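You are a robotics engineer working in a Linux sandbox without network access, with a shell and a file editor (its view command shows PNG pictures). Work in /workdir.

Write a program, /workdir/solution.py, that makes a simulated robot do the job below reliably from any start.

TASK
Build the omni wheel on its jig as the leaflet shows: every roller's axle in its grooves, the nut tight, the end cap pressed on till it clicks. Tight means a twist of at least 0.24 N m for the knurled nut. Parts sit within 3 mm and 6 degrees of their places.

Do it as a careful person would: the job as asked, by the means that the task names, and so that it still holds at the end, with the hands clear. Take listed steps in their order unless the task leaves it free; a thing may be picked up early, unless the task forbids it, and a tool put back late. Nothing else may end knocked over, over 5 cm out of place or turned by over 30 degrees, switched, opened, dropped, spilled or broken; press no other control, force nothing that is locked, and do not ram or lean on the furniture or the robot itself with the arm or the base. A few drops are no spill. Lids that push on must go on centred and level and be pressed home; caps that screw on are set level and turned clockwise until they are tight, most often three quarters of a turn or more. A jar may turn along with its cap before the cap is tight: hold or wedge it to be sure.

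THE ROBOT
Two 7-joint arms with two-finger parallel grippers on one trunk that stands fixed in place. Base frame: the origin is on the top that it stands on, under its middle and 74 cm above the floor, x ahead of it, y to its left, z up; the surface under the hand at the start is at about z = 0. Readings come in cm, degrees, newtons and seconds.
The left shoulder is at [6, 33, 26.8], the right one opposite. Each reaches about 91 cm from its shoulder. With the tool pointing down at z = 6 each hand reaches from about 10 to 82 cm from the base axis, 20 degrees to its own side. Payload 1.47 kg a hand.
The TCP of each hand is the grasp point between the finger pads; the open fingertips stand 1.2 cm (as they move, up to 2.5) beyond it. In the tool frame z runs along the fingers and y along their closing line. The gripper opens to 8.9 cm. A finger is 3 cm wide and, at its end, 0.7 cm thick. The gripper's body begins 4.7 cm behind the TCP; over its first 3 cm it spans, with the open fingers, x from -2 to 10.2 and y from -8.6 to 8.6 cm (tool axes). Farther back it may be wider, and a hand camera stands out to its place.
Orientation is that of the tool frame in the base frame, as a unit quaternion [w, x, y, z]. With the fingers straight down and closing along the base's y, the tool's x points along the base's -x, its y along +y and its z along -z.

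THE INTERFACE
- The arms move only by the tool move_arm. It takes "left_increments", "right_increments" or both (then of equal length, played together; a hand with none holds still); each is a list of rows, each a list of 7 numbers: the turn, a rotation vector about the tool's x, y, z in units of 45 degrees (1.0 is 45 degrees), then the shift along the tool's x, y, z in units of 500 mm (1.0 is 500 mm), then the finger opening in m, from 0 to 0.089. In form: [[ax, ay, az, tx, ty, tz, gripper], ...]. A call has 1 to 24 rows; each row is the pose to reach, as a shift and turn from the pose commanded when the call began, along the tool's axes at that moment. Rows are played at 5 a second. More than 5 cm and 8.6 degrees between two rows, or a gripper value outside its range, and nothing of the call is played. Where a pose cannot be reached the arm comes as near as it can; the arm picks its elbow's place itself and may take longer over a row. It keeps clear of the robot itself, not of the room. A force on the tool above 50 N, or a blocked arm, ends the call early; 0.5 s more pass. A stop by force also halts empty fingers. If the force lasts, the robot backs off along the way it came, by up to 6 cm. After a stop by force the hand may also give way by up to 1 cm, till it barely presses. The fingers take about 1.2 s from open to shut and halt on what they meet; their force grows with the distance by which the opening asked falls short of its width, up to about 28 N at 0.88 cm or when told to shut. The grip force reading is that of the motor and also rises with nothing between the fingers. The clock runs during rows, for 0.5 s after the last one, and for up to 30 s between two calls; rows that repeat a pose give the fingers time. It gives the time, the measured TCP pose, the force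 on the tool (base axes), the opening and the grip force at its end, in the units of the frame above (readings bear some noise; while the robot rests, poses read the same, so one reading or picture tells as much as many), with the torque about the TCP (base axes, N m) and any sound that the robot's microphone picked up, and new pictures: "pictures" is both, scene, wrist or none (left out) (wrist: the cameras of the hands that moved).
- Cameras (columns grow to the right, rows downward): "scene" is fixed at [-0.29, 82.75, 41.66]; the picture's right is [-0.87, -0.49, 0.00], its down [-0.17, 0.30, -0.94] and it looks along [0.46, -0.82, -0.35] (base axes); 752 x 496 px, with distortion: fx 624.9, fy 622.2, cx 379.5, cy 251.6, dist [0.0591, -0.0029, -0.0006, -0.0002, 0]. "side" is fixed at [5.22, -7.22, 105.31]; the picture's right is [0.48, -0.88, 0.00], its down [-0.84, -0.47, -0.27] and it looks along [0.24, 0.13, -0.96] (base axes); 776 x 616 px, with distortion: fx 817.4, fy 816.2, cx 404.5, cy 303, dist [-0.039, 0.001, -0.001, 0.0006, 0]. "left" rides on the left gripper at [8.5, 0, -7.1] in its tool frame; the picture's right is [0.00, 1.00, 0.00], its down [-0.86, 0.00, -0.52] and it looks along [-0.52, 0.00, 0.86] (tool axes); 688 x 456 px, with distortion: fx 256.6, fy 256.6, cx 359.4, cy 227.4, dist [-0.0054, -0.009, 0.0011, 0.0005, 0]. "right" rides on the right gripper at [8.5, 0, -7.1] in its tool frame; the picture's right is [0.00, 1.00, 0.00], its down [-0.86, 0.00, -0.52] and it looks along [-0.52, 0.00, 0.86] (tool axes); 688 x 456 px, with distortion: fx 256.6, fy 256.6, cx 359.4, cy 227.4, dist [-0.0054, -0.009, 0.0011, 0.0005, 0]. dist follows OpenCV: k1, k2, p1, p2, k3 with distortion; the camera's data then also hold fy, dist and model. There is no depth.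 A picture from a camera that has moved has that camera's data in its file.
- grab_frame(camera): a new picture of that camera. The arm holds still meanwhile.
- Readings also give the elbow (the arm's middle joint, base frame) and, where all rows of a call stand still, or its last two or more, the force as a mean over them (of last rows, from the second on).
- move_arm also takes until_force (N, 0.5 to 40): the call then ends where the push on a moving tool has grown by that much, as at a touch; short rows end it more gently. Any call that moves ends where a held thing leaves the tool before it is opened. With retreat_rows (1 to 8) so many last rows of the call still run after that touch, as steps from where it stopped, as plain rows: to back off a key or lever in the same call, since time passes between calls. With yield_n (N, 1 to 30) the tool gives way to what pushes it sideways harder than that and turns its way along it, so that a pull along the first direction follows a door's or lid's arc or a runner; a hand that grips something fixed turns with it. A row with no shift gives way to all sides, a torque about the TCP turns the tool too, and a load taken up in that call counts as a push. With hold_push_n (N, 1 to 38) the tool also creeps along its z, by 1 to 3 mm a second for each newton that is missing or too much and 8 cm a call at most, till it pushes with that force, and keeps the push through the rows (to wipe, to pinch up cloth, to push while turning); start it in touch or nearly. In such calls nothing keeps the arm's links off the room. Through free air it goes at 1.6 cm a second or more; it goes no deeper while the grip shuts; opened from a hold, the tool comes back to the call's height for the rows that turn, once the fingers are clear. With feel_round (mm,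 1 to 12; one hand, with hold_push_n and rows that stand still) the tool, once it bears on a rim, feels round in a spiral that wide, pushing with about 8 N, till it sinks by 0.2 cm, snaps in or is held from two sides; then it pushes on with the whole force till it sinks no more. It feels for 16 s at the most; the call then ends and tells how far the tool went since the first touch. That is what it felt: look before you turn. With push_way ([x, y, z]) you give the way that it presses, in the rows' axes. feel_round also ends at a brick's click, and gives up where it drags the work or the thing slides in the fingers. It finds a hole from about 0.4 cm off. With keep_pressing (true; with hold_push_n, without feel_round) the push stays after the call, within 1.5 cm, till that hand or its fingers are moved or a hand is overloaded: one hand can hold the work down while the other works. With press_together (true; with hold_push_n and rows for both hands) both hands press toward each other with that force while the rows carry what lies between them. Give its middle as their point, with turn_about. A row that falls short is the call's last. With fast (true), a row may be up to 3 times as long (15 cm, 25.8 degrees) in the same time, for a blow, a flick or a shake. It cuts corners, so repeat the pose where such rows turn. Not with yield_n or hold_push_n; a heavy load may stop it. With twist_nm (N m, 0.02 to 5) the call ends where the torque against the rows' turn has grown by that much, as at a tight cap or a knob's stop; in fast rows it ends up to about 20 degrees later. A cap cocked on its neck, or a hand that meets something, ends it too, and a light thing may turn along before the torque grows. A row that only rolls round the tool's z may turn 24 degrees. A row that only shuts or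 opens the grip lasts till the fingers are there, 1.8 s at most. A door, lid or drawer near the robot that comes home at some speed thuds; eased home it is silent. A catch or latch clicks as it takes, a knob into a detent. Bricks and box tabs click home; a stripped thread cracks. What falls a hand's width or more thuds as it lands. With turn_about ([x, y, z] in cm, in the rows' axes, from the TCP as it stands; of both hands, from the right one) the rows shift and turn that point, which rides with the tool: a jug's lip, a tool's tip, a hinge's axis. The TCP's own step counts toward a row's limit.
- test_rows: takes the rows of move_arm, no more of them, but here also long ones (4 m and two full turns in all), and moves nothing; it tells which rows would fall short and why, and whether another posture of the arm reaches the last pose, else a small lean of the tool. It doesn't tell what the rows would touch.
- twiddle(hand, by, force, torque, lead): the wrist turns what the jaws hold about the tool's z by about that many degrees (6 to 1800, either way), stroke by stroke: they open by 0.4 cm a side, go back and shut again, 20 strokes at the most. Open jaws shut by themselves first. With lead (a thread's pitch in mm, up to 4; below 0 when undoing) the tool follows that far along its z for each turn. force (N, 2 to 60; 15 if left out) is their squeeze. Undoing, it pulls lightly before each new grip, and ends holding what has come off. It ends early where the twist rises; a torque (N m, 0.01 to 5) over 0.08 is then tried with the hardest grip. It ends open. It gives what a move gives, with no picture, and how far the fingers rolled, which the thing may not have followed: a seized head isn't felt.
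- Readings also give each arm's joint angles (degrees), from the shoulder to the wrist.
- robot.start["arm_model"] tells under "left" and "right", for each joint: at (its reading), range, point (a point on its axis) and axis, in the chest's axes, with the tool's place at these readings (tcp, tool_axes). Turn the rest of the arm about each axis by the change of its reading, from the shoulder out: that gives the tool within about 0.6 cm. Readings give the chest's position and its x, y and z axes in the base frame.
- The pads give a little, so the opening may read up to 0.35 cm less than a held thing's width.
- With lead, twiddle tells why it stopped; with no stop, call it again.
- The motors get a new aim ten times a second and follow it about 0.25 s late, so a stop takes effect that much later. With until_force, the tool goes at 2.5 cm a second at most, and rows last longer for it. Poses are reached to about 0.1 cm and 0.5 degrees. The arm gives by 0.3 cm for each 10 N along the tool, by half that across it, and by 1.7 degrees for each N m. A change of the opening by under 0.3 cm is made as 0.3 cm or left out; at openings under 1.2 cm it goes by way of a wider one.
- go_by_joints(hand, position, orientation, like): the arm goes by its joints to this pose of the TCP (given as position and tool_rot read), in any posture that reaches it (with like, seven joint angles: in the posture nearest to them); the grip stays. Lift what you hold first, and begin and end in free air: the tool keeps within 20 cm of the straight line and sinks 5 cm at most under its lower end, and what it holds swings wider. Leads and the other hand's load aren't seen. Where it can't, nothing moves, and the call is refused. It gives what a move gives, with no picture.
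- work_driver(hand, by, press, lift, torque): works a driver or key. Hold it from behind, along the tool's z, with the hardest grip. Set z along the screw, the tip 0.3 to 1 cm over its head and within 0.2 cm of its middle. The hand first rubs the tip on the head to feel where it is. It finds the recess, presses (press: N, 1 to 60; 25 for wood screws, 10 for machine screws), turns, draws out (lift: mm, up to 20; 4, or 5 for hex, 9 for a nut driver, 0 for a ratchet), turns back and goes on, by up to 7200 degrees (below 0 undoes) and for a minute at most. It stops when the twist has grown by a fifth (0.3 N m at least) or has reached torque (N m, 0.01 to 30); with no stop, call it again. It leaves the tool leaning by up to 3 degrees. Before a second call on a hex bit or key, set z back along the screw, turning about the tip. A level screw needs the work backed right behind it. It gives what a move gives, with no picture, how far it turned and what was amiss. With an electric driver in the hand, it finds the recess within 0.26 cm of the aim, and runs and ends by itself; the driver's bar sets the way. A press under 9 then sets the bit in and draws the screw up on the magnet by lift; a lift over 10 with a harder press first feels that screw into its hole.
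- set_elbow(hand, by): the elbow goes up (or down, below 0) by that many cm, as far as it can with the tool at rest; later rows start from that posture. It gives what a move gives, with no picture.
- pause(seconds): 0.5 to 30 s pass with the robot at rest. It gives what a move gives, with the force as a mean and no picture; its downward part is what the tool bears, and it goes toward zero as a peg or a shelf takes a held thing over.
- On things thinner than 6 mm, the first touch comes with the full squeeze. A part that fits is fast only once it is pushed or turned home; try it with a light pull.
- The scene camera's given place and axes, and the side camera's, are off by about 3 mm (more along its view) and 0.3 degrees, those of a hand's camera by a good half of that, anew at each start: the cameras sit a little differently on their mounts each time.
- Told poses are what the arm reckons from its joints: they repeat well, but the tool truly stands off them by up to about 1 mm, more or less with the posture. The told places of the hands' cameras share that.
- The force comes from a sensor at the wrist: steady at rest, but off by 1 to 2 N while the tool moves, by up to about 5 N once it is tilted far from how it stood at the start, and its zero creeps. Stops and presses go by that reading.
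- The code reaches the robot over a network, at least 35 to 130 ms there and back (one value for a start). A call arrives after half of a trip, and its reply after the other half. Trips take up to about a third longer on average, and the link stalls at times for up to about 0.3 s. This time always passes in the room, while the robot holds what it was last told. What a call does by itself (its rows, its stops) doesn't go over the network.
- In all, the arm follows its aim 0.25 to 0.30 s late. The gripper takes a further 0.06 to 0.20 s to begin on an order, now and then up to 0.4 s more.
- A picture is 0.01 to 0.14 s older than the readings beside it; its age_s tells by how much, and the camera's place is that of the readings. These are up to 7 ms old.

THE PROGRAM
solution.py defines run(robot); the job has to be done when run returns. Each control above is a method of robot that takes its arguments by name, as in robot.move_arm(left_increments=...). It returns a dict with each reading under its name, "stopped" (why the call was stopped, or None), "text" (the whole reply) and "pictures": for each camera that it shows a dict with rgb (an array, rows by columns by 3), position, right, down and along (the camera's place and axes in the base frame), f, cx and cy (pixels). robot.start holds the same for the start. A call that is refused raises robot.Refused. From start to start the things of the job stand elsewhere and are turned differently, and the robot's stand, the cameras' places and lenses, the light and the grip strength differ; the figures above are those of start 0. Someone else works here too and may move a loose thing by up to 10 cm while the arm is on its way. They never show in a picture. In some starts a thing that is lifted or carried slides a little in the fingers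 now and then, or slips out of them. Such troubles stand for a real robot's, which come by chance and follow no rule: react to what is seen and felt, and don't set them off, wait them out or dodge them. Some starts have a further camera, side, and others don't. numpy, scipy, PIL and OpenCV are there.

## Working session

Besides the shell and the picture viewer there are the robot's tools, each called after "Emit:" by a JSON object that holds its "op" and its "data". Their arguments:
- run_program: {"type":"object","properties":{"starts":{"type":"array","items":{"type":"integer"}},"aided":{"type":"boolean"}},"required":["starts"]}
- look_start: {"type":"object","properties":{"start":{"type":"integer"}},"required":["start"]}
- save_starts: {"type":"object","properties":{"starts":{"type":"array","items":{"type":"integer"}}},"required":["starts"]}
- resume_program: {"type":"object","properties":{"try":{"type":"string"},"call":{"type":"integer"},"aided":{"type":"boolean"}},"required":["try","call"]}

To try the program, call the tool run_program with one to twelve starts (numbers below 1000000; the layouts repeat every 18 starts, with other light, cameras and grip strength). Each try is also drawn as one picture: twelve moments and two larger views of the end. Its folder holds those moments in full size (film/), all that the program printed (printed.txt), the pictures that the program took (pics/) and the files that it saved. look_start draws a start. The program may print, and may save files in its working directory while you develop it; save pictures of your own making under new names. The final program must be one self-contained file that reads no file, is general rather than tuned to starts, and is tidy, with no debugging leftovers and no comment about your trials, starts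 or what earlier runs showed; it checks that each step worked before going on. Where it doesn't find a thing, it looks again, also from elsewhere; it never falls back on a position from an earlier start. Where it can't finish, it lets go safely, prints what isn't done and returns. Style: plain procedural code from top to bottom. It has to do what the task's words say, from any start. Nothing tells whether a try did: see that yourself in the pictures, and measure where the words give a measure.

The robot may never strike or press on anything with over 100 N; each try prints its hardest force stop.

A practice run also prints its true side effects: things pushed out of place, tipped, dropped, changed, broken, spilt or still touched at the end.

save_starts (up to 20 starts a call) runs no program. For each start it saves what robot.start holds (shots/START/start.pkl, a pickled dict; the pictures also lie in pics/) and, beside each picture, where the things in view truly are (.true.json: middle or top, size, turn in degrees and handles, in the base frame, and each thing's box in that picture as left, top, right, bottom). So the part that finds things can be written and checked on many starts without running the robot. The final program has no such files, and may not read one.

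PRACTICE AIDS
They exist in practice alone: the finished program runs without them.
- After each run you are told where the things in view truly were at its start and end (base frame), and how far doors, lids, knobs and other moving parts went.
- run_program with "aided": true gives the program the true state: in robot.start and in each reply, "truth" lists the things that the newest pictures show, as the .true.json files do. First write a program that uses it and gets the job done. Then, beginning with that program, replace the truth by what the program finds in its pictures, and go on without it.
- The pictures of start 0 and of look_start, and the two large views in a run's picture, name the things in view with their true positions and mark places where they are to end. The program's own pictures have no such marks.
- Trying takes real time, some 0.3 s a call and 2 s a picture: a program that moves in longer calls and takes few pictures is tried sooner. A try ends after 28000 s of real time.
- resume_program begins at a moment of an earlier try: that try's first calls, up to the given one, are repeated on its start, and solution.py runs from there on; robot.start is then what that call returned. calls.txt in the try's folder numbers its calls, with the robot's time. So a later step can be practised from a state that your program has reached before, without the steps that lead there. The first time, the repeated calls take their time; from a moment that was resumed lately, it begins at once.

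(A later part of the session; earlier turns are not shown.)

```bash
cd /workdir && cat src/d_camera.py src/e_fit.py
```

```text
# ---------------------------------------------------------------- pictures

FULL = np.float32(16384)  # stands for 1 in the 16-bit images that a view keeps


def told_camera(picture):
    T = pose(picture["position"])
    T[:3, :3] = Rotation.from_matrix(np.array([picture["right"], picture["down"], picture["along"]]).T).as_matrix()
    return T


def load_cameras(start):
    for hand in HANDS:
        MOUNT[hand] = inv(tool(hand)) @ told_camera(start["pictures"][hand])
        NOW[hand]["told mount"] = MOUNT[hand]


def gradients(image):
    return [cv2.Sobel(image, -1, dx, 1 - dx, ksize=3, scale=1 / 8) for dx in (1, 0)]


def edge_field(image, floor):
    """Direction of the edges as a vector at twice their angle: of length 1 at clear edges, 0 on even ground."""
    gx, gy = gradients(image)
    xx, yy, xy = [(a * b).sum(2) for a, b in ((gx, gx), (gy, gy), (gx, gy))]
    return np.dstack([xx - yy, 2 * xy]) / (xx + yy + (floor * (image.mean(2) + 0.15)) ** 2)[..., None]


def between(values, low, high, soft):
    return np.clip(np.minimum(values - low, high - values) / soft + 0.5, 0, 1)


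def colour_maps(hand, image):
    """How well each pixel fits each colour, judged against the table as this hand's camera first saw it."""
    level = np.log(image + 0.03)
    red, blue, light = level[..., 0] - level[..., 1], level[..., 2] - level[..., 1], level.mean(2)
    if "table" not in NOW[hand]:
        counts, bins = np.histogram(red[:len(red) // 2], 100, (-0.5, 0.5))
        table = abs(red - bins[counts.argmax()] - 0.005) < 0.03
        NOW[hand]["table"] = [np.median(channel[table]) for channel in (red, blue, light)]
    red, blue = red - NOW[hand]["table"][0], blue - NOW[hand]["table"][1]
    table = between(red, -0.1, 0.065, 0.04) * between(blue, -0.12, 0.12, 0.05)
    light = light - (np.median(light[table > 0.9]) if table.mean() > 0.05 else NOW[hand]["table"][2])
    neutral = between(red, 0.065, 0.24, 0.04) * between(blue, -0.06, 0.3, 0.05)
    return {"table": table,
            "grey": neutral * between(light, -0.55, 9, 0.2),
            "dark": neutral * between(light, -9, -0.42, 0.2),
            "steel": neutral * between(light, -0.95, 9, 0.2),
            "wood": between(red, 0.21, 0.5, 0.05) * between(blue, -0.5, -0.04, 0.05),
            "blue": between(blue, 0.38, 9, 0.2),
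            "orange": between(red, 0.48, 1.1, 0.1) * between(blue, -9, -0.22, 0.1),
            "red": between(red, 0.55, 9, 0.2) * between(blue, -0.22, 0.3, 0.1)}


def packed(image):
    return np.round(image * FULL).astype(np.int16)


def make_view(hand, picture):
    T = tool(hand)
    T[:3, :3] = told_camera(picture)[:3, :3] @ NOW[hand]["told mount"][:3, :3].T
    image = cv2.GaussianBlur(picture["rgb"].astype(np.float32) / 255, (0, 0), 0.7)
    return {"hand": hand, "tool": T, "opening": width(hand), "lens": picture, "image": packed(image),
            "gradients": [packed(slope) for slope in gradients(image)],
            "colours": {name: packed(share) for name, share in colour_maps(hand, image).items()}}


def look(hand):
    return make_view(hand, NOW["robot"].grab_frame(camera=hand)["pictures"][hand])


def camera(view):
    return view["tool"] @ MOUNT[view["hand"]]


def project(view, points):
    lens = view["lens"]
    x, y, z = np.moveaxis(put(inv(camera(view)), points), -1, 0)
    x, y = [np.clip(c / np.maximum(z, 1e-3), -1.7, 1.7) for c in (x, y)]
    k1, k2, p1, p2, k3 = lens["dist"]
    r2 = np.minimum(x * x + y * y, 3.2)
    scale = 1 + r2 * (k1 + r2 * (k2 + r2 * k3))
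    return np.stack([lens["f"] * (x * scale + 2 * p1 * x * y + p2 * (r2 + 2 * x * x)) + lens["cx"],
                     lens["fy"] * (y * scale + 2 * p2 * x * y + p1 * (r2 + 2 * y * y)) + lens["cy"]], -1)


def sample(image, pixels):
    pixels = pixels.astype(np.float32)
    values = cv2.remap(image, pixels if pixels.ndim == 3 else pixels[None], None, cv2.INTER_LINEAR)
    return values.reshape(*pixels.shape[:-1], *image.shape[2:]) / FULL


def in_sight(view, points):
    """Whether points lie in the picture and not behind the gripper."""
    pixels = project(view, points)
    seen = np.all((pixels > 4) & (pixels < np.array(view["image"].shape[1::-1]) - 5), -1)
    low, high = gripper_boxes(view["opening"])
    enter, leave = crossing(put(inv(view["tool"]), points[seen])[:, None], MOUNT[view["hand"]][:3, 3],
                            low[:-3] - [0.1, 0, 0], high[:-3] + [0.1, 0, 0.1])
    seen[seen] = ~(leave > enter).any(1)
    return seen


# ---------------------------------------------------------------- fitting shapes to pictures

COLOUR = {"jig": "grey", "hub": "steel", "inner spider": "blue", "middle spider": "grey", "outer spider": "orange",
          "roller": "dark", "washer": "steel", "nut": "dark", "cap": "red", "tray": "wood", "rest": "wood"}


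def visible(thing, view, points, others):
    eye, seen = camera(view)[:3, 3], in_sight(view, points)
    for blocker in {id(t): t for t in [thing, *others]}.values():
        if rod_distance(blocker["pose"][:3, 3], thing["pose"][:3, 3], eye) < 14:
            seen[seen] = ~hides(blocker["kind"], blocker["pose"], points[seen], eye)
    return seen


def visible_edges(thing, view, others):
    """Pairs of close points along the edges that the view shows of a thing, in the thing's own frame."""
    points, along = outline(thing["kind"], thing["pose"], camera(view)[:3, 3])
    seen = visible(thing, view, points, others)
    return put(inv(thing["pose"]), np.stack([points, points + 0.2 * along])[:, seen])


def edges_in_picture(view, T, pairs):
    """Pixels, normals and weights of edge points."""
    pixels, ahead = project(view, put(T, pairs))
    length = norm(ahead - pixels, axis=1) + 1e-6
    return pixels, (ahead - pixels)[:, ::-1] * [-1, 1] / length[:, None], np.minimum(length / 3, 1)


def nearest_edges(view, colour, pixels, normals, span):
    """How far along its normal each pixel is from a like edge of the picture, and whether there is one."""
    offsets = np.linspace(-span, span, int(5 * span) + 3)
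    spots = pixels[:, None] + offsets[:, None] * normals[:, None]
    gx, gy = [sample(g, spots) for g in view["gradients"]]
    nx, ny = normals.T[:, :, None, None]
    across, along = norm(gx * nx + gy * ny, axis=2), norm(gy * nx - gx * ny, axis=2)
    contrast = across / (sample(view["image"], spots).mean(2) + 0.15)
    side = np.maximum(*[sample(view["colours"][colour], spots + s * normals[:, None]) for s in (-2, 2)])
    merit = np.sqrt(contrast) * (side + 0.3) * np.exp(-offsets ** 2 / (0.7 * span ** 2))
    merit *= (contrast > 0.025) & (along < 0.5 * across)
    merit = merit[:, 1:-1] * (across[:, 1:-1] > across[:, :-2]) * (across[:, 1:-1] >= across[:, 2:])
    rows, k = np.arange(len(pixels)), merit.argmax(1) + 1
    wide = max(1, round(0.8 / (offsets[1] - offsets[0])))
    a, b, c = [across[rows, np.clip(k + d, 0, len(offsets) - 1)] for d in (-wide, 0, wide)]
    shift = np.clip(0.5 * (a - c) / np.minimum(a - 2 * b + c, -1e-9), -0.6, 0.6)
    return offsets[k] + shift * wide * (offsets[1] - offsets[0]), merit.max(1) > 0


def pixel_rates(view, points, centre, axes):
    """How the pixels of points move for each of the six steps of nudged() about a centre."""
    rate = np.stack([project(view, points + d) - project(view, points - d) for d in 0.01 * np.eye(3)], -1) / 0.02
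    return np.concatenate([rate @ axes, np.radians(np.cross((points - centre)[:, None], rate)) @ axes], -1)


def fit(groups, views, slack, others=(), axes=np.eye(3), error=0.3, mount_too=False):
    """Fits groups of things, each moving as one, to the views. slack: how far they may be off in the six steps
    of nudged(); error: how far their edges may be off. With mount_too, the camera's mount is fitted as well."""
    hand, starts = views[0]["hand"], [group[0]["pose"] for group in groups]
    members = [(i, thing, inv(starts[i]) @ thing["pose"]) for i, group in enumerate(groups) for thing in group]
    mount, others = NOW[hand]["told mount"] if mount_too else MOUNT[hand], [*others, *itertools.chain(*groups)]
    slack = np.r_[np.tile(slack, len(groups)), np.array([0.3, 0.3, 0.3, 0.4, 0.4, 0.4]) * mount_too] + 1e-5
    steps = np.array([np.zeros(6)] * len(groups) + [step_between(mount, MOUNT[hand], mount[:3, :3])])
    for stage, share in enumerate([2.3, 2.3, 1.6, 1.1, 0.8, 0.5, 0.3, 0.2, 0, 0]):
        if stage in (0, 5):
            sights = [(i, thing, view, visible_edges(thing, view, others)) for i, thing, _ in members for view in views]
        H, g = np.diag(slack ** -2), -steps.ravel() / slack ** 2
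        for i, thing, view, pairs in sights:
            if pairs.shape[1] < 8:
                continue
            eye, T, points = camera(view), thing["pose"], put(thing["pose"], pairs[0])
            span = max(1.6, share * error * view["lens"]["f"] / norm(T[:3, 3] - eye[:3, 3]))
            pixels, normals, weight = edges_in_picture(view, T, pairs)
            miss, found = nearest_edges(view, COLOUR[thing["kind"]], pixels, normals, span)
            J = np.zeros((len(miss), *steps.shape))
            J[:, i] = np.einsum("nk,nkj->nj", normals, pixel_rates(view, points, groups[i][0]["pose"][:3, 3], axes))
            if mount_too:
                J[:, -1] = -np.einsum("nk,nkj->nj", normals, pixel_rates(view, points, eye[:3, 3], eye[:3, :3]))
            J = J.reshape(len(miss), -1)
            weight = weight * found / (1 + (miss / (span / 3)) ** 2) / math.sqrt(1 + weight.sum() / 10) / 0.35 ** 2
            H, g = H + J.T @ (J * weight[:, None]), g + J.T @ (miss * weight)
        steps += np.linalg.solve(H, g).reshape(-1, 6)
        for i, thing, relative in members:
            thing["pose"] = nudged(starts[i], steps[i], axes) @ relative
        MOUNT[hand] = nudged(mount, steps[-1], mount[:3, :3])


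def agreement(thing, views, others=()):
    """From 0 to 1: how far the views show the thing's edges and its colour where its pose puts them."""
    colour, sums = COLOUR[thing["kind"]], np.zeros(4)
    for view in views:
        pairs, points = visible_edges(thing, view, others), skin(thing)[:500]
        ray = camera(view)[:3, 3] - points
        points = points[visible(thing, view, points + 0.3 * ray / norm(ray, axis=1)[:, None], others)]
        if pairs.shape[1] and len(points):
            pixels, normals, weight = edges_in_picture(view, thing["pose"], pairs)
            miss, found = nearest_edges(view, colour, pixels, normals, 2)
            tint = sample(view["colours"][colour], project(view, points)).mean()
            sums += [weight @ (found * between(miss, -1.1, 1.1, 0.6)), weight.sum(), tint * weight.sum(), 1]
    return sums[0] / (sums[1] + 3) * min(1, sums[2] / (sums[1] + 1e-6) / 0.5)


# ---------------------------------------------------------------- finding things on the table

PIXEL = 0.2
BARREL = np.array([(s * z, s * barrel(z)) for s in (1, -1) for z in np.linspace(-2.33, 2.33, 9)])
# Faces seen from above (height, outlines), the turn after which they repeat, and the height of the thing's origin.
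FACES = {
    "jig": ([(0.81, [oblong(5.37, 5.37)])], 90, 0),
    "hub": ([(0.58, [circle(2.3)]), (5.89, [circle(1.2)]), (9.06, [circle(0.5)])], 5, 0),
    "inner spider": ([(1.65, [star(0), oblong(1.14, 1.14)])], 90, 0),
    "middle spider": ([(2.92, [star(45), oblong(1.14, 1.14)])], 90, 0),
    "outer spider": ([(0.9, [star(45), oblong(1.14, 1.14)])], 90, 0),
    "roller": ([(1.7, [BARREL])], 180, 1.7),
    "washer": ([(0.4, [circle(1.9), circle(0.6)])], 5, 0),
    "nut": ([(1.1, [circle(1.72)])], 5, 0),
    "cap": ([(0.9, [circle(1.1)])], 5, 0),
    "tray": ([(1.5, [oblong(9.2, 3.2)])], 180, 0),
}
# Parts that may have toppled: the height of their origin and the tilt of their axis when they lie, their half profile.
LYING = {"hub": (2.25, 101.6, [(0, 2.3), (0.6, 2.3), (0.6, 1.2), (5.8, 1.2), (5.8, 0.5), (8.9, 0.5)]),
         "nut": (1.7, 90, [(0, 1.7), (1.4, 1.7)]), "cap": (1.09, 90, [(0, 1.09), (1.5, 1.09)])}


def screened(points, eye):
    """Whether the points are behind a column of the robot, or behind or close before the leaflet."""
    ray, local = points - eye, put(inv(ROOM["leaflet"]), eye)
    met = local - ray * (local @ BOARD) / np.minimum(ray @ BOARD, -1e-6)[..., None]
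    hidden, ray = (abs(met[..., 1]) < 22) & (met[..., 2] > np.maximum(0, points[..., 2] - 2)), ray[..., :2]
    for column in np.array([ARM[hand]["point"][0, :2] for hand in HANDS] + [MAST]) - eye[:2]:
        share = np.clip(ray @ column / (norm(ray, axis=-1) ** 2 + 1e-9), 0, 1)
        hidden |= norm(column - share[..., None] * ray, axis=-1) < 6.5
    return hidden


def plan_view(views, colour, height, low, high):
    """The views laid onto a level plane: a map of one colour, and the edge field."""
    xs, ys = [np.arange(a, b, PIXEL) for a, b in zip(low, high)]
    grid = np.dstack([*np.meshgrid(xs, ys), np.full((len(ys), len(xs)), height)])
    maps, total = np.zeros(grid.shape, np.float32), 1e-3
    for view in views:
        coarse, eye = cv2.resize(grid, None, fx=0.25, fy=0.25), camera(view)[:3, 3]
        weight = cv2.erode(in_sight(view, coarse).astype(np.float32), np.ones((3, 3)))
        weight *= (20 * (eye[2] - height)) ** 2 / norm(coarse - eye, axis=2) ** 4
        weight, pixels = cv2.resize(weight, grid.shape[1::-1])[..., None], project(view, grid)
        weight[screened(grid, eye) & (colour != "table")] = 0
        edges = edge_field(sample(view["image"], pixels), 0.06)
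        maps += weight * np.dstack([sample(view["colours"][colour], pixels), edges])
        total = total + weight
    return maps / total


def template(loops, yaw):
    """Weights that score a plan view for a face: its colour inside and not around it, and its edges."""
    half = int(max(norm(loop, axis=1).max() for loop in loops) / PIXEL) + 5
    loops = [np.round((loop @ pose(yaw=yaw)[:2, :2].T / PIXEL + half + 0.375) * 4).astype(np.int32) for loop in loops]
    mask = cv2.resize(cv2.fillPoly(np.zeros((8 * half + 4,) * 2, np.float32), loops, 1), (2 * half + 1,) * 2,
                      interpolation=cv2.INTER_AREA)
    ring = cv2.dilate(mask, np.ones((7, 7))) - mask
    field = edge_field(np.dstack([cv2.GaussianBlur(mask, (0, 0), 0.8) / 10] * 3), 0.1)
    return np.dstack([mask / mask.sum() - 0.5 * ring / ring.sum(), field / norm(field, axis=2).sum()])


def is_new(thing):
    """Whether a thing can be where it seems to be, and isn't one that is known already."""
    kind, points = thing["kind"], skin(thing)[:500]
    inside = sum(solid_at(shape(t["kind"]), put(inv(t["pose"] @ shape(t["kind"])["frame"]), points)).mean()
                 for t in (THINGS if kind == "hub" else built()))
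    return (inside < (0.04 if kind == "hub" else 0.25) and room_distance(points).min() > -1.5
            and all(norm((thing["pose"] - t["pose"])[:3, 3]) > 1.6 for t in known(kind)))


def candidates(kind, views, low, high, count, level=0, lying=False):
    """The likeliest poses of a new thing of a kind within a rectangle of the table."""
    (faces, period, origin), tilt = FACES[kind], 0
    if lying:
        origin, tilt, profile = LYING[kind]
        faces, period = [(0.8 * origin, [np.vstack([profile, np.multiply(profile[::-1], [1, -1])])])], 360
    low, high, yaws = np.subtract(low, 9), np.add(high, 9), np.arange(0, period, 10 if kind == "roller" or lying else 5)
    scores = []
    for height, loops in faces:
        maps = plan_view(views, COLOUR[kind], height + level, low, high)
        scores.append(np.array([sum(cv2.filter2D(maps[..., c], -1, weights[..., c]) for c in range(3))[45:-45, 45:-45]
                                for weights in [template(loops, yaw) for yaw in yaws]]))
    scores = (np.mean(scores, 0) + np.min(scores, 0)) / 2
    best, found = scores.max(0), []
    while len(found) < count and best.max() > 0.25:
        row, column = np.unravel_index(best.argmax(), best.shape)
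        place = [*(low + 9 + PIXEL * np.array([column, row])), origin + level]
        thing = {"kind": kind, "pose": pose(place, yaws[scores[:, row, column].argmax()], tilt), "score": best.max()}
        if is_new(thing):
            found.append(thing)
        cv2.circle(best, (int(column), int(row)), int((5 if kind == "tray" else 2) / PIXEL), 0, -1)
    return found


def toppled(thing):
    return thing["pose"][2, 2] < 0.7


def on_side(thing):
    return abs(thing["pose"][2, 2]) < 0.7


def refine(thing, views):
    """Fits a thing that lies loose and tells how well the views agree with it."""
    kind, start, others = thing["kind"], thing["pose"], [t for t in THINGS if t is not thing]
    views = sorted(views, key=lambda v: (not in_sight(v, start[None, :3, 3])[0], norm((camera(v) - start)[:3, 3])))[:3]

    def trial(T, slack, doubt=0):
        copy, heading = {**thing, "pose": T}, yaw_of(T @ pose(pitch=-90 * on_side(thing)))
        fit([[copy]], views, slack, others, pose(yaw=heading)[:3, :3])
        sunk = max(0, -0.25 - skin(copy)[:, 2].min())
        return agreement(copy, views, others) - doubt - sunk, copy["pose"]

    def best_of(trials):
        return max(trials, key=lambda option: option[0])

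    turns = {"hub": (0, -15, 15, -30, 30, 45), "nut": (0, 15)}.get(kind, [0])
    middle = pose([0, 0, 0.45 * shape(kind)["high"][2]])
    if kind == "roller":
        slack = [0.5, 0.5, 0.5, 0, 12, 10]
        best = trial(start, slack)
        if best[0] < 0.65:
            place = [*best[1][:2, 3], max(1.75, best[1][2, 3])]
            best = best_of([best] + [trial(pose(place, yaw_of(best[1]), pitch), slack) for pitch in (0, -20, 20)])
    elif on_side(thing):
        slack, axes = [0.5, 0.5, 0.05, 8, 0.5, 8], pose(yaw=yaw_of(start @ pose(pitch=-90)))[:3, :3]
        best = best_of(trial(start @ pose(yaw=turn), slack, 0.01 * (turn != 0)) for turn in turns)
        if 0.2 < best[0] < 0.65:
            starts = [nudged(start @ middle, [0, side, 0, 0, 0, swing_by], axes) @ inv(middle) @ pose(yaw=turn)
                      for side, swing_by in ((0.6, 0), (-0.6, 0), (0, 10), (0, -10)) for turn in (0, -30, 30)]
            best = best_of([best] + [trial(T, slack) for T in starts])
        if best[0] < 0.55:  # it may lie on something
            starts = [nudged(start, [0, 0, 0, 0, tilt, 0], axes) @ pose(yaw=turn)
                      for tilt in ((0, -20) if kind == "hub" else (0,)) for turn in turns]
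            best = best_of([best] + [trial(T, [0.5, 0.5, 0.5, 8, 8, 8], 0.1) for T in starts])
    else:
        best = best_of(trial(start @ pose(yaw=turn), [0.5, 0.5, 0, 0, 0, 8], 0.01 * (turn != 0)) for turn in turns)
        aloft = start[2, 3] > 1.2 + 0.6 * toppled(thing)
        if len(views) > 1 and kind in GRIPS and (best[0] < 0.6 or aloft):  # it may lean on something
            slack, doubt = [0.5, 0.5, 0.6, 8, 8, 8], 0.15 * (not aloft)
            tilts = [(0, 0), *circle(28 if kind in ("nut", "cap", "washer") else 15, 8)[:8 * (best[0] < 0.55)]]
            leaning = (-1, best[1])
            for lift_by in (0.4, 0, 0, 0):
                earlier, centre = leaning[0], leaning[1] @ middle
                starts = [nudged(centre, [0, 0, lift_by * any(tilt), *tilt, 0]) @ inv(middle) for tilt in tilts]
                leaning = best_of([leaning] + [trial(T, slack, doubt) for T in starts])
                if not max(0.2, earlier + 0.02) < leaning[0] < 0.6:
                    break
                tilts = [(0, 0), *circle(9, 6)]
            best = best_of([best, leaning] + [trial(leaning[1] @ pose(yaw=turn), slack, doubt) for turn in turns[1:]])
    thing["pose"] = best[1]
    return best[0]


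def find_way_up(thing, views, merit):
    """A nut or cap that has fallen may lie any way up. Fits the best way and tells how well the views agree."""
    kind, start, others = thing["kind"], thing["pose"], [t for t in THINGS if t is not thing]
    half, trials = shape(kind)["high"][2] / 2 - 0.05, [(merit - 0.05, start)]
    x, y, z = put(start, [0, 0, half])
    ways = [(yaw_of(start), 0, half), (yaw_of(start) + 180, 180, half)]
    ways += [(yaw, 90, LYING[kind][0]) for yaw in range(0, 360, 30)]
    for (yaw, tilt, low), turn, slack in itertools.product(ways, (0, 15)[:1 + (kind == "nut")], (0, 0.5)):
        trial = {**thing, "pose": pose([x, y, z if slack else low], yaw, tilt) @ pose([0, 0, -half], turn)}
        fit([[trial]], views, [0.5, 0.5, slack, 0, 0, 10], others)
        trials.append((agreement(trial, views, others) - slack / 10, trial["pose"]))
    alike = 0.04 * (kind == "nut")  # its two faces look alike
    merit, thing["pose"] = max(trials, key=lambda t: t[0] + alike * t[1][:3, 2] @ start[:3, 2])
    return merit
```

```bash
cd /workdir && cat src/f_survey.py src/h_place.py
```

```text
# ---------------------------------------------------------------- survey

WANTED = {"jig": 1, "tray": 2, "inner spider": 1, "middle spider": 1, "outer spider": 1, "roller": 8,
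          "washer": 1, "nut": 1, "cap": 1, "hub": 1}
TABLE = (-3, -58), (56, 52)
OUTSKIRTS = [((-9, -68), (-1, 75)), ((-3, 50), (68, 75)), ((54, -68), (68, 52)), ((-3, -68), (56, -56))]
VIEWPOINTS = (31, 0, 26), (22, 0, 26), (28, 180, 10), (16, 0, 40)  # x, turn and lean of the hands for a row of looks
SURE = 0.38   # agreement from which a thing counts as seen
CLEAR = 0.48  # agreement times score from which a find needs no look from elsewhere


def apart(a, b):
    return norm(a["pose"][:2, 3] - b["pose"][:2, 3])


def nearest_first(thing):
    return sorted(HANDS, key=lambda hand: norm(thing["pose"][:3, 3] - ARM[hand]["point"][0]))


def is_seen(thing, merit):
    """A toppled part has more ways to fit by chance, so it has to fit better."""
    return bool(merit > SURE + 0.11 * (thing["kind"] in LYING and toppled(thing)))


def survey_views(viewpoint, near=None):
    """Looks down on the table from a row of places: all six, or the three nearest to a given y."""
    x, yaw, pitch = viewpoint
    stations = list(zip(["left"] * 3 + ["right"] * 3, (5, 21, 37, -5, -20, -35)))
    if near is not None:
        stations = [s for s in stations if s in sorted(stations, key=lambda s: abs(s[1] - near))[:3]]
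    views = []
    for hand, y in stations:
        if travel(hand, pose([x, y, 29], yaw, pitch) @ DOWN):
            if width(hand) < 8:
                grip(hand, 8.9)
            views.append(look(hand))
    return views


def measure_room(views):
    """Finds where the table ends at the wall on the right and at the leaflet's foot."""
    table = plan_view(views, "table", 0, (15, -85), (70, 45))[..., 0]
    rows = np.flatnonzero(table[:, :int(25 / PIXEL)].mean(1) > 0.5)
    strip = cv2.blur(table, (1, int(42 / PIXEL)), borderType=cv2.BORDER_REPLICATE)[int(65 / PIXEL):int(105 / PIXEL)]
    column = np.argmax(strip.min(0) < 0.1)
    row = strip[:, min(column + 3, strip.shape[1] - 1)].argmin()
    ROOM.update(wall=-85 + PIXEL * rows[0], leaflet=pose([15 + PIXEL * column - 0.4, -20 + PIXEL * row, 0]))


def detect(kind, views, low, high, levels, fallen=False):
    """New things of a kind that the views may show in a rectangle, standing or lying at the given levels."""
    finds = []
    for lying in [False] + [True] * (fallen and kind in LYING):
        found = [thing for level in levels[::1 + lying]
                 for thing in candidates(kind, views, low, high, WANTED[kind] + 3, level, lying)]
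        for thing in sorted(found, key=lambda t: -t["score"])[:WANTED[kind] + 4]:
            merit = refine(thing, views)
            log("detect", kind, describe(thing), "score %.2f merit %.2f" % (thing["score"], merit))  # dbg
            finds += [{**thing, "score": max(thing["score"], merit + 0.1) * merit}] * is_seen(thing, merit)
    return finds


def accept(finds, least=CLEAR):
    """Takes the best finds for the things that are missing. Tells whether there was one."""
    before = len(THINGS)
    for thing in sorted(finds, key=lambda t: -t["score"]):
        if len(known(thing["kind"])) < WANTED[thing["kind"]] and thing["score"] > least and is_new(thing):
            log("accept", thing["kind"], describe(thing), "%.2f" % thing["score"])  # dbg
            THINGS.append(thing)
    return len(THINGS) > before


def add_rest(washer, views):
    """The wooden rest under the washer shows by its two ends."""
    yaws = range(0, 180, 5)
    ends = np.array([put(pose(washer["pose"][:3, 3], yaw), oblong(2.25, 0.55) @ np.eye(2, 3)) for yaw in yaws])
    wood = sum(sample(view["colours"]["wood"], project(view, ends)) * in_sight(view, ends) for view in views).sum(1)
    THINGS.append({"kind": "rest", "pose": pose(washer["pose"][:3, 3] * [1, 1, 0], yaws[wood.argmax()])})


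def calibrate(hand, far):
    """Finds the true mount of a hand's camera from looks at the jig from all round; gives the jig's pose by it."""
    jig, near = known("jig")[0], []
    for yaw in (0, -90, 180, 90) if hand == "left" else (0, 90, 180, -90):
        T = pose(jig["pose"][:3, 3], yaw) @ pose([3, 0, 14]) @ DOWN
        if travel(hand, T) and not move(hand, T):
            near.append(look(hand))
    views, marks = near + [view for view in far if view["hand"] == hand], [dict(thing) for thing in THINGS]
    for error in (0.45, 0.25, 0.12):
        fit([[t] for t in marks], views, [0.4, 0.4, 0, 0, 0, 3], error=error, mount_too=True)
        marks[1:] = [t for t in marks[1:] if error > 0.4 or agreement(t, views) > 0.3]
    log("calibrate", hand, len(near), step_between(NOW[hand]["told mount"], MOUNT[hand], MOUNT[hand][:3, :3]).round(3),  # dbg
        [(describe(t), round(agreement(t, near), 2)) for t in marks])  # dbg
    return marks[0]["pose"]


def survey():
    """Finds the room, the jig and the parts, and brings both hands and their cameras into one frame."""
    ROOM.update(wall=-53.0, leaflet=pose([43, 0, 0]))  # narrow bounds for the arms until the room is measured
    views = []
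    for viewpoint in VIEWPOINTS:
        views += survey_views(viewpoint)
        measure_room(views)
        found = [(refine(jig, views), jig) for jig in candidates("jig", views, *TABLE, 2)]
        log("jig", [(round(m, 2), describe(t)) for m, t in found])  # dbg
        if found and max(merit for merit, _ in found) > SURE:
            break
    else:
        raise RuntimeError("the jig is not to be found")
    THINGS.append(max(found, key=lambda find: find[0])[1])
    for kind in ("inner spider", "middle spider", "outer spider"):
        THINGS.extend(candidates(kind, views, *TABLE, 1))
    jigs = [calibrate(hand, views) for hand in HANDS]
    for hand, jig in zip(HANDS, jigs):
        NOW[hand]["offset"] = (np.mean(jigs, 0) - jig)[:3, 3]
        note_aim(hand, nudged(aimed(hand), NOW[hand]["offset"]))
    for view in views:
        view["tool"] = nudged(view["tool"], NOW[view["hand"]]["offset"])
    THINGS[:] = [{"kind": "jig", "pose": nudged(jigs[0], step_between(*jigs) / 2), "built": True}]
    for kind in list(WANTED)[1:]:
        accept(detect(kind, views, *TABLE, [1.0 * (kind == "washer")]))
    for washer in known("washer"):
        add_rest(washer, views)
    for kind in GRIPS:
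        if len(known(kind)) < WANTED[kind]:
            search(kind)


def close_views(thing):
    """Two looks at a thing from just over it."""
    for hand, yaw in itertools.product(nearest_first(thing), (0, 90, -90)):
        if travel(hand, pose([*skin(thing).mean(0)[:2], HIGH], yaw) @ DOWN):
            return [look(hand)] + side_look(hand)
    return []


def search(kind, near=None):
    """Looks for the missing things of a kind on the table and on the wheel: from near a place, then from all sides."""
    middle, top, doubtful = built()[0]["pose"][:2, 3], max(skin(thing)[:, 2].max() for thing in built()), []
    areas = [(*TABLE, [0, 1.0]), (middle - 8, middle + 8, [*np.arange(0.8, top, 0.9)])]
    for viewpoint, y in [(VIEWPOINTS[0], near)] * (near is not None) + [(point, None) for point in VIEWPOINTS]:
        views = survey_views(viewpoint, y)
        draw("search", [], views)  # dbg
        for area in (areas + [(*strip, [0]) for strip in OUTSKIRTS if y is None]) if views else []:
            doubtful += detect(kind, views, *area, fallen=True)
            if accept(doubtful):
                return True
    while doubtful:
        find = max(doubtful, key=lambda t: t["score"])
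        views, doubtful = close_views(find), [t for t in doubtful if apart(t, find) > 3]
        if views and is_seen(find, refine(find, views)) and accept([find], 0):
            return True
    return False


# ---------------------------------------------------------------- building in

STUD_TOP = 11.87
# Height of each part when built in, height above that at which it first meets the wheel, and at which it is let go.
STACK = {"hub": (2.8, 1.35, 0), "inner spider": (3.4, 5.29, 1.3), "middle spider": (5.07, 3.62, 0),
         "outer spider": (8.0, 0.69, 0), "washer": (8.9, 2.97, 0.4), "nut": (9.3, 2.57, 1.4), "cap": (11.0, 0.87, 0),
         "roller": (None, 1.1, 0)}


def seat(kind, slot):
    """Where a part belongs, from the jig and the parts built in so far."""
    if kind == "roller":
        spider_kind, turn, axle = ("inner spider", 0, 1.45) if slot < 4 else ("middle spider", 45, 2.72)
        return built(spider_kind)[0]["pose"] @ pose(yaw=turn + 90 * slot) @ pose([SEAT, 0, axle], 90)
    return pose([*built()[0]["pose"][:2, 3], STACK[kind][0]], yaw_of(top_layer()[0]["pose"]))


def top_layer():
    """The uppermost of jig, hub and spiders, and what lies on it."""
    parts = built()
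    return parts[max(i for i, t in enumerate(parts) if t["kind"] in ("jig", "hub") or "spider" in t["kind"]):]


def check_wheel(views):
    """Measures where the wheel stands as seen from this posture of the arm; hub and spiders have some play."""
    before = [built()[0]["pose"], top_layer()[0]["pose"]]  # dbg
    for _ in range(1 + bool(built("washer"))):  # turning the nut takes the wheel along
        fit([built()], views, [0.1, 0.1, 0, 0, 0, 0], THINGS, error=0.2)
        if built("hub"):
            fit([built()[1:]], views, [0, 0, 0, 0, 0, 1.5], THINGS, error=0.3)
    if built("inner spider") and not built("outer spider"):
        fit([top_layer()], views, [0.04, 0.04, 0, 0, 0, 1], THINGS, error=0.15)
    log("  wheel", step_between(before[0], built()[0]["pose"])[[0, 1, 5]], "top", step_between(before[1], top_layer()[0]["pose"])[[0, 1, 5]], versus(top_layer()[0]))  # dbg


def downward(hand):
    return (tool(hand)[:3, :3].T @ [0, 0, -1]).tolist()


def push(hand, force=6):
    move(hand, None, rest=7, hold_push_n=force, push_way=downward(hand))


def wiggle(hand):
    """Turns and shifts the held part a very little to and fro while it presses down."""
    axes, rows = tool(hand)[:3, :3], []
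    for phase in np.radians(np.arange(0, 1080, 45)):
        size = min(1, phase / 3, (6 * np.pi - 0.78 - phase) / 3)
        turn = np.array([0, 0, 1.6 * size * math.sin(phase * 2 / 3)])
        shift = 0.1 * size * np.array([math.cos(phase), math.sin(phase), 0])
        rows.append([*(turn @ axes / 45), *(shift @ axes / 50), NOW[hand]["opening"] / 100])
    call("move_arm", **{hand + "_increments": np.array(rows).tolist()}, hold_push_n=5, push_way=downward(hand))
    note_aim(hand, tool(hand))


def feel(hand, force=8):
    move(hand, None, rest=3, hold_push_n=force, feel_round=3, push_way=downward(hand))


def load_height(hand):
    return (tool(hand) @ NOW[hand]["held"])[2, 3]


def lower_in(hand, entry, bottom, margin):
    """Lowers the held part, which meets the wheel at the entry height, to the bottom, freeing it where it catches."""
    remedies = [feel, push] * 2 if NOW[hand]["thing"]["kind"] in ("nut", "washer") else [push, wiggle, feel] * 2
    for _ in range(12):
        height = load_height(hand)
        slow = height > entry - 0.3 or height < bottom + 1.5
        goal = bottom - 0.15 if height < bottom + 1.8 else entry - 0.6 if slow else bottom + 1.2
        step, force = (0.08, 4) if slow else (0.25, 6)
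        stopped = move(hand, raised(aimed(hand), goal - height), step=step, until_force=force)
        log("  lowered to %.2f" % (load_height(hand) - bottom), bool(stopped), forces(hand))  # dbg
        if stopped and load_height(hand) > bottom + margin and holds(hand):
            view = look(hand)
            check_grip(hand, view)
            draw("caught", [NOW[hand]["thing"]] + built(), [view])  # dbg
        if load_height(hand) < bottom + margin or not holds(hand) or (stopped and not remedies):
            break
        if stopped:
            name = remedies[0].__name__  # dbg
            remedies.pop(0)(hand)
            log("  %s to %.2f" % (name, load_height(hand) - bottom), forces(hand))  # dbg
    return holds(hand) and load_height(hand) < bottom + margin


def turn_in_seat(hand, thing, held, slot):
    """How a part held thus is best turned in its seat, or None if the hand can't put it in."""
    kind = thing["kind"]
    cost, gap, turn = best_turn(hand, thing, held, seat(kind, slot), (24, 32) if slot < 4 else (14, 22), STACK[kind][2])
    log("  turn in seat", hand, kind, slot, "cost %.0f gap %.2f" % (cost, gap))  # dbg
    if kind == "roller":
        firm = abs(held[0, 3]) < 1.1 and held[2, 3] < fingertip(GRIPS[kind][0]) - 0.08
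        return turn if cost < 200 and firm and abs(held[1, 0]) < 0.5 and gap > -0.05 else None
    return turn if cost < 200 and -held[2, 2] > 0.99 else None


def line_up(hand, slot):
    """Brings the held part just over its seat, correcting by sight on the way. Gives its turn in the seat, or None."""
    thing = NOW[hand]["thing"]
    kind = thing["kind"]
    bottom, entry, _ = STACK[kind]

    def aim(height):
        return raised(seat(kind, slot) @ turn @ inv(NOW[hand]["held"]), height)

    turn = turn_in_seat(hand, thing, NOW[hand]["held"], slot)
    if turn is None or not travel(hand, aim(0)):
        return None
    clear = entry + 3.5 if kind in ("roller", "hub") else STUD_TOP + 1.5 - bottom
    for height in (clear, entry + 0.6):
        if not holds(hand) or move(hand, aim(height), step=2 if height == clear else 0.5, until_force=8):
            return None
        view = look(hand)
        merit = check_grip(hand, view)
        check_wheel([view])
        draw("insert", [thing] + built(), [view])  # dbg
        if merit < SURE:
            return None
        move(hand, aim(height))
    move(hand, aim(entry + 0.3))
    log("  miss", step_between(tool(hand), aim(entry + 0.3)))  # dbg
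    return turn


def miss_from_seat(thing, target, views):
    """Fits a part at or somewhat over its seat: how far it is off, and how well the views agree."""
    axes, trials = pose(yaw=yaw_of(target))[:3, :3], []
    for height in (0, 0.4, 0.8, 1.2):
        trial = {**thing, "pose": raised(target, height)}
        if thing["kind"] == "nut":
            trial["pose"] = max([trial["pose"] @ pose(yaw=yaw) for yaw in range(0, 30, 6)],
                                key=lambda T: agreement({**thing, "pose": T}, views, built()))
        others = [t for t in THINGS if t is not thing]
        fit([[trial]], views, [0.2, 0.2, 0.3, 0 if thing["kind"] == "roller" else 2, 2, 3], others, axes, 0.2)
        trials.append((agreement(trial, views, others) - 0.05 * (height > 0), trial["pose"]))
    merit, thing["pose"] = max(trials, key=lambda t: t[0])
    return step_between(target, thing["pose"], axes), merit


def check_seat(thing, target, views):
    """Looks whether a part that has been let go lies in its seat; if not, it counts as loose where it is seen."""
    miss, merit = miss_from_seat(thing, target, views)
    log("  placed", miss, "merit %.2f" % merit, versus(thing))  # dbg
    draw("placed", [thing] + built(), views)  # dbg
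    x, y, z, roll, pitch, yaw = abs(miss)
    if thing["kind"] == "roller":
        seated = x < 0.45 and y + 2.7 * math.radians(yaw) < 0.24 and z < 0.25 and pitch < 6
    else:
        seated = max(x, y, z) < 0.27 and max(roll, pitch) < (3 if "spider" in thing["kind"] else 6)
    forget(thing)
    if merit > SURE:
        T = nudged(target, [0, 0, 0, 0, 0, miss[5] * (thing["kind"] != "roller")]) if seated else thing["pose"]
        THINGS.append({"kind": thing["kind"], "pose": T, "built": seated, "step": thing["step"]})
    log("NOTE not seated") if not (seated and merit > SURE) else None  # dbg
    return seated and merit > SURE


def look_at_wheel(hand):
    views = [look(hand)] + side_look(hand)
    check_wheel(views)
    return views


def check_rollers(hand):
    """Looks again at the rollers of the top layer, one of which may have left its grooves."""
    for thing in top_layer()[1:]:
        T = pose(seat(*thing["step"])[:3, 3], yaw_of(seat(*thing["step"])) + 90) @ pose([0, 0, 9]) @ DOWN
        if thing["kind"] == "roller" and any(travel(hand, T @ pose(yaw=turn)) and not move(hand, T @ pose(yaw=turn))
                                             for turn in (0, 90, -90, 180)):
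            views = look_at_wheel(hand)
            check_seat(thing, seat(*thing["step"]), views)
```

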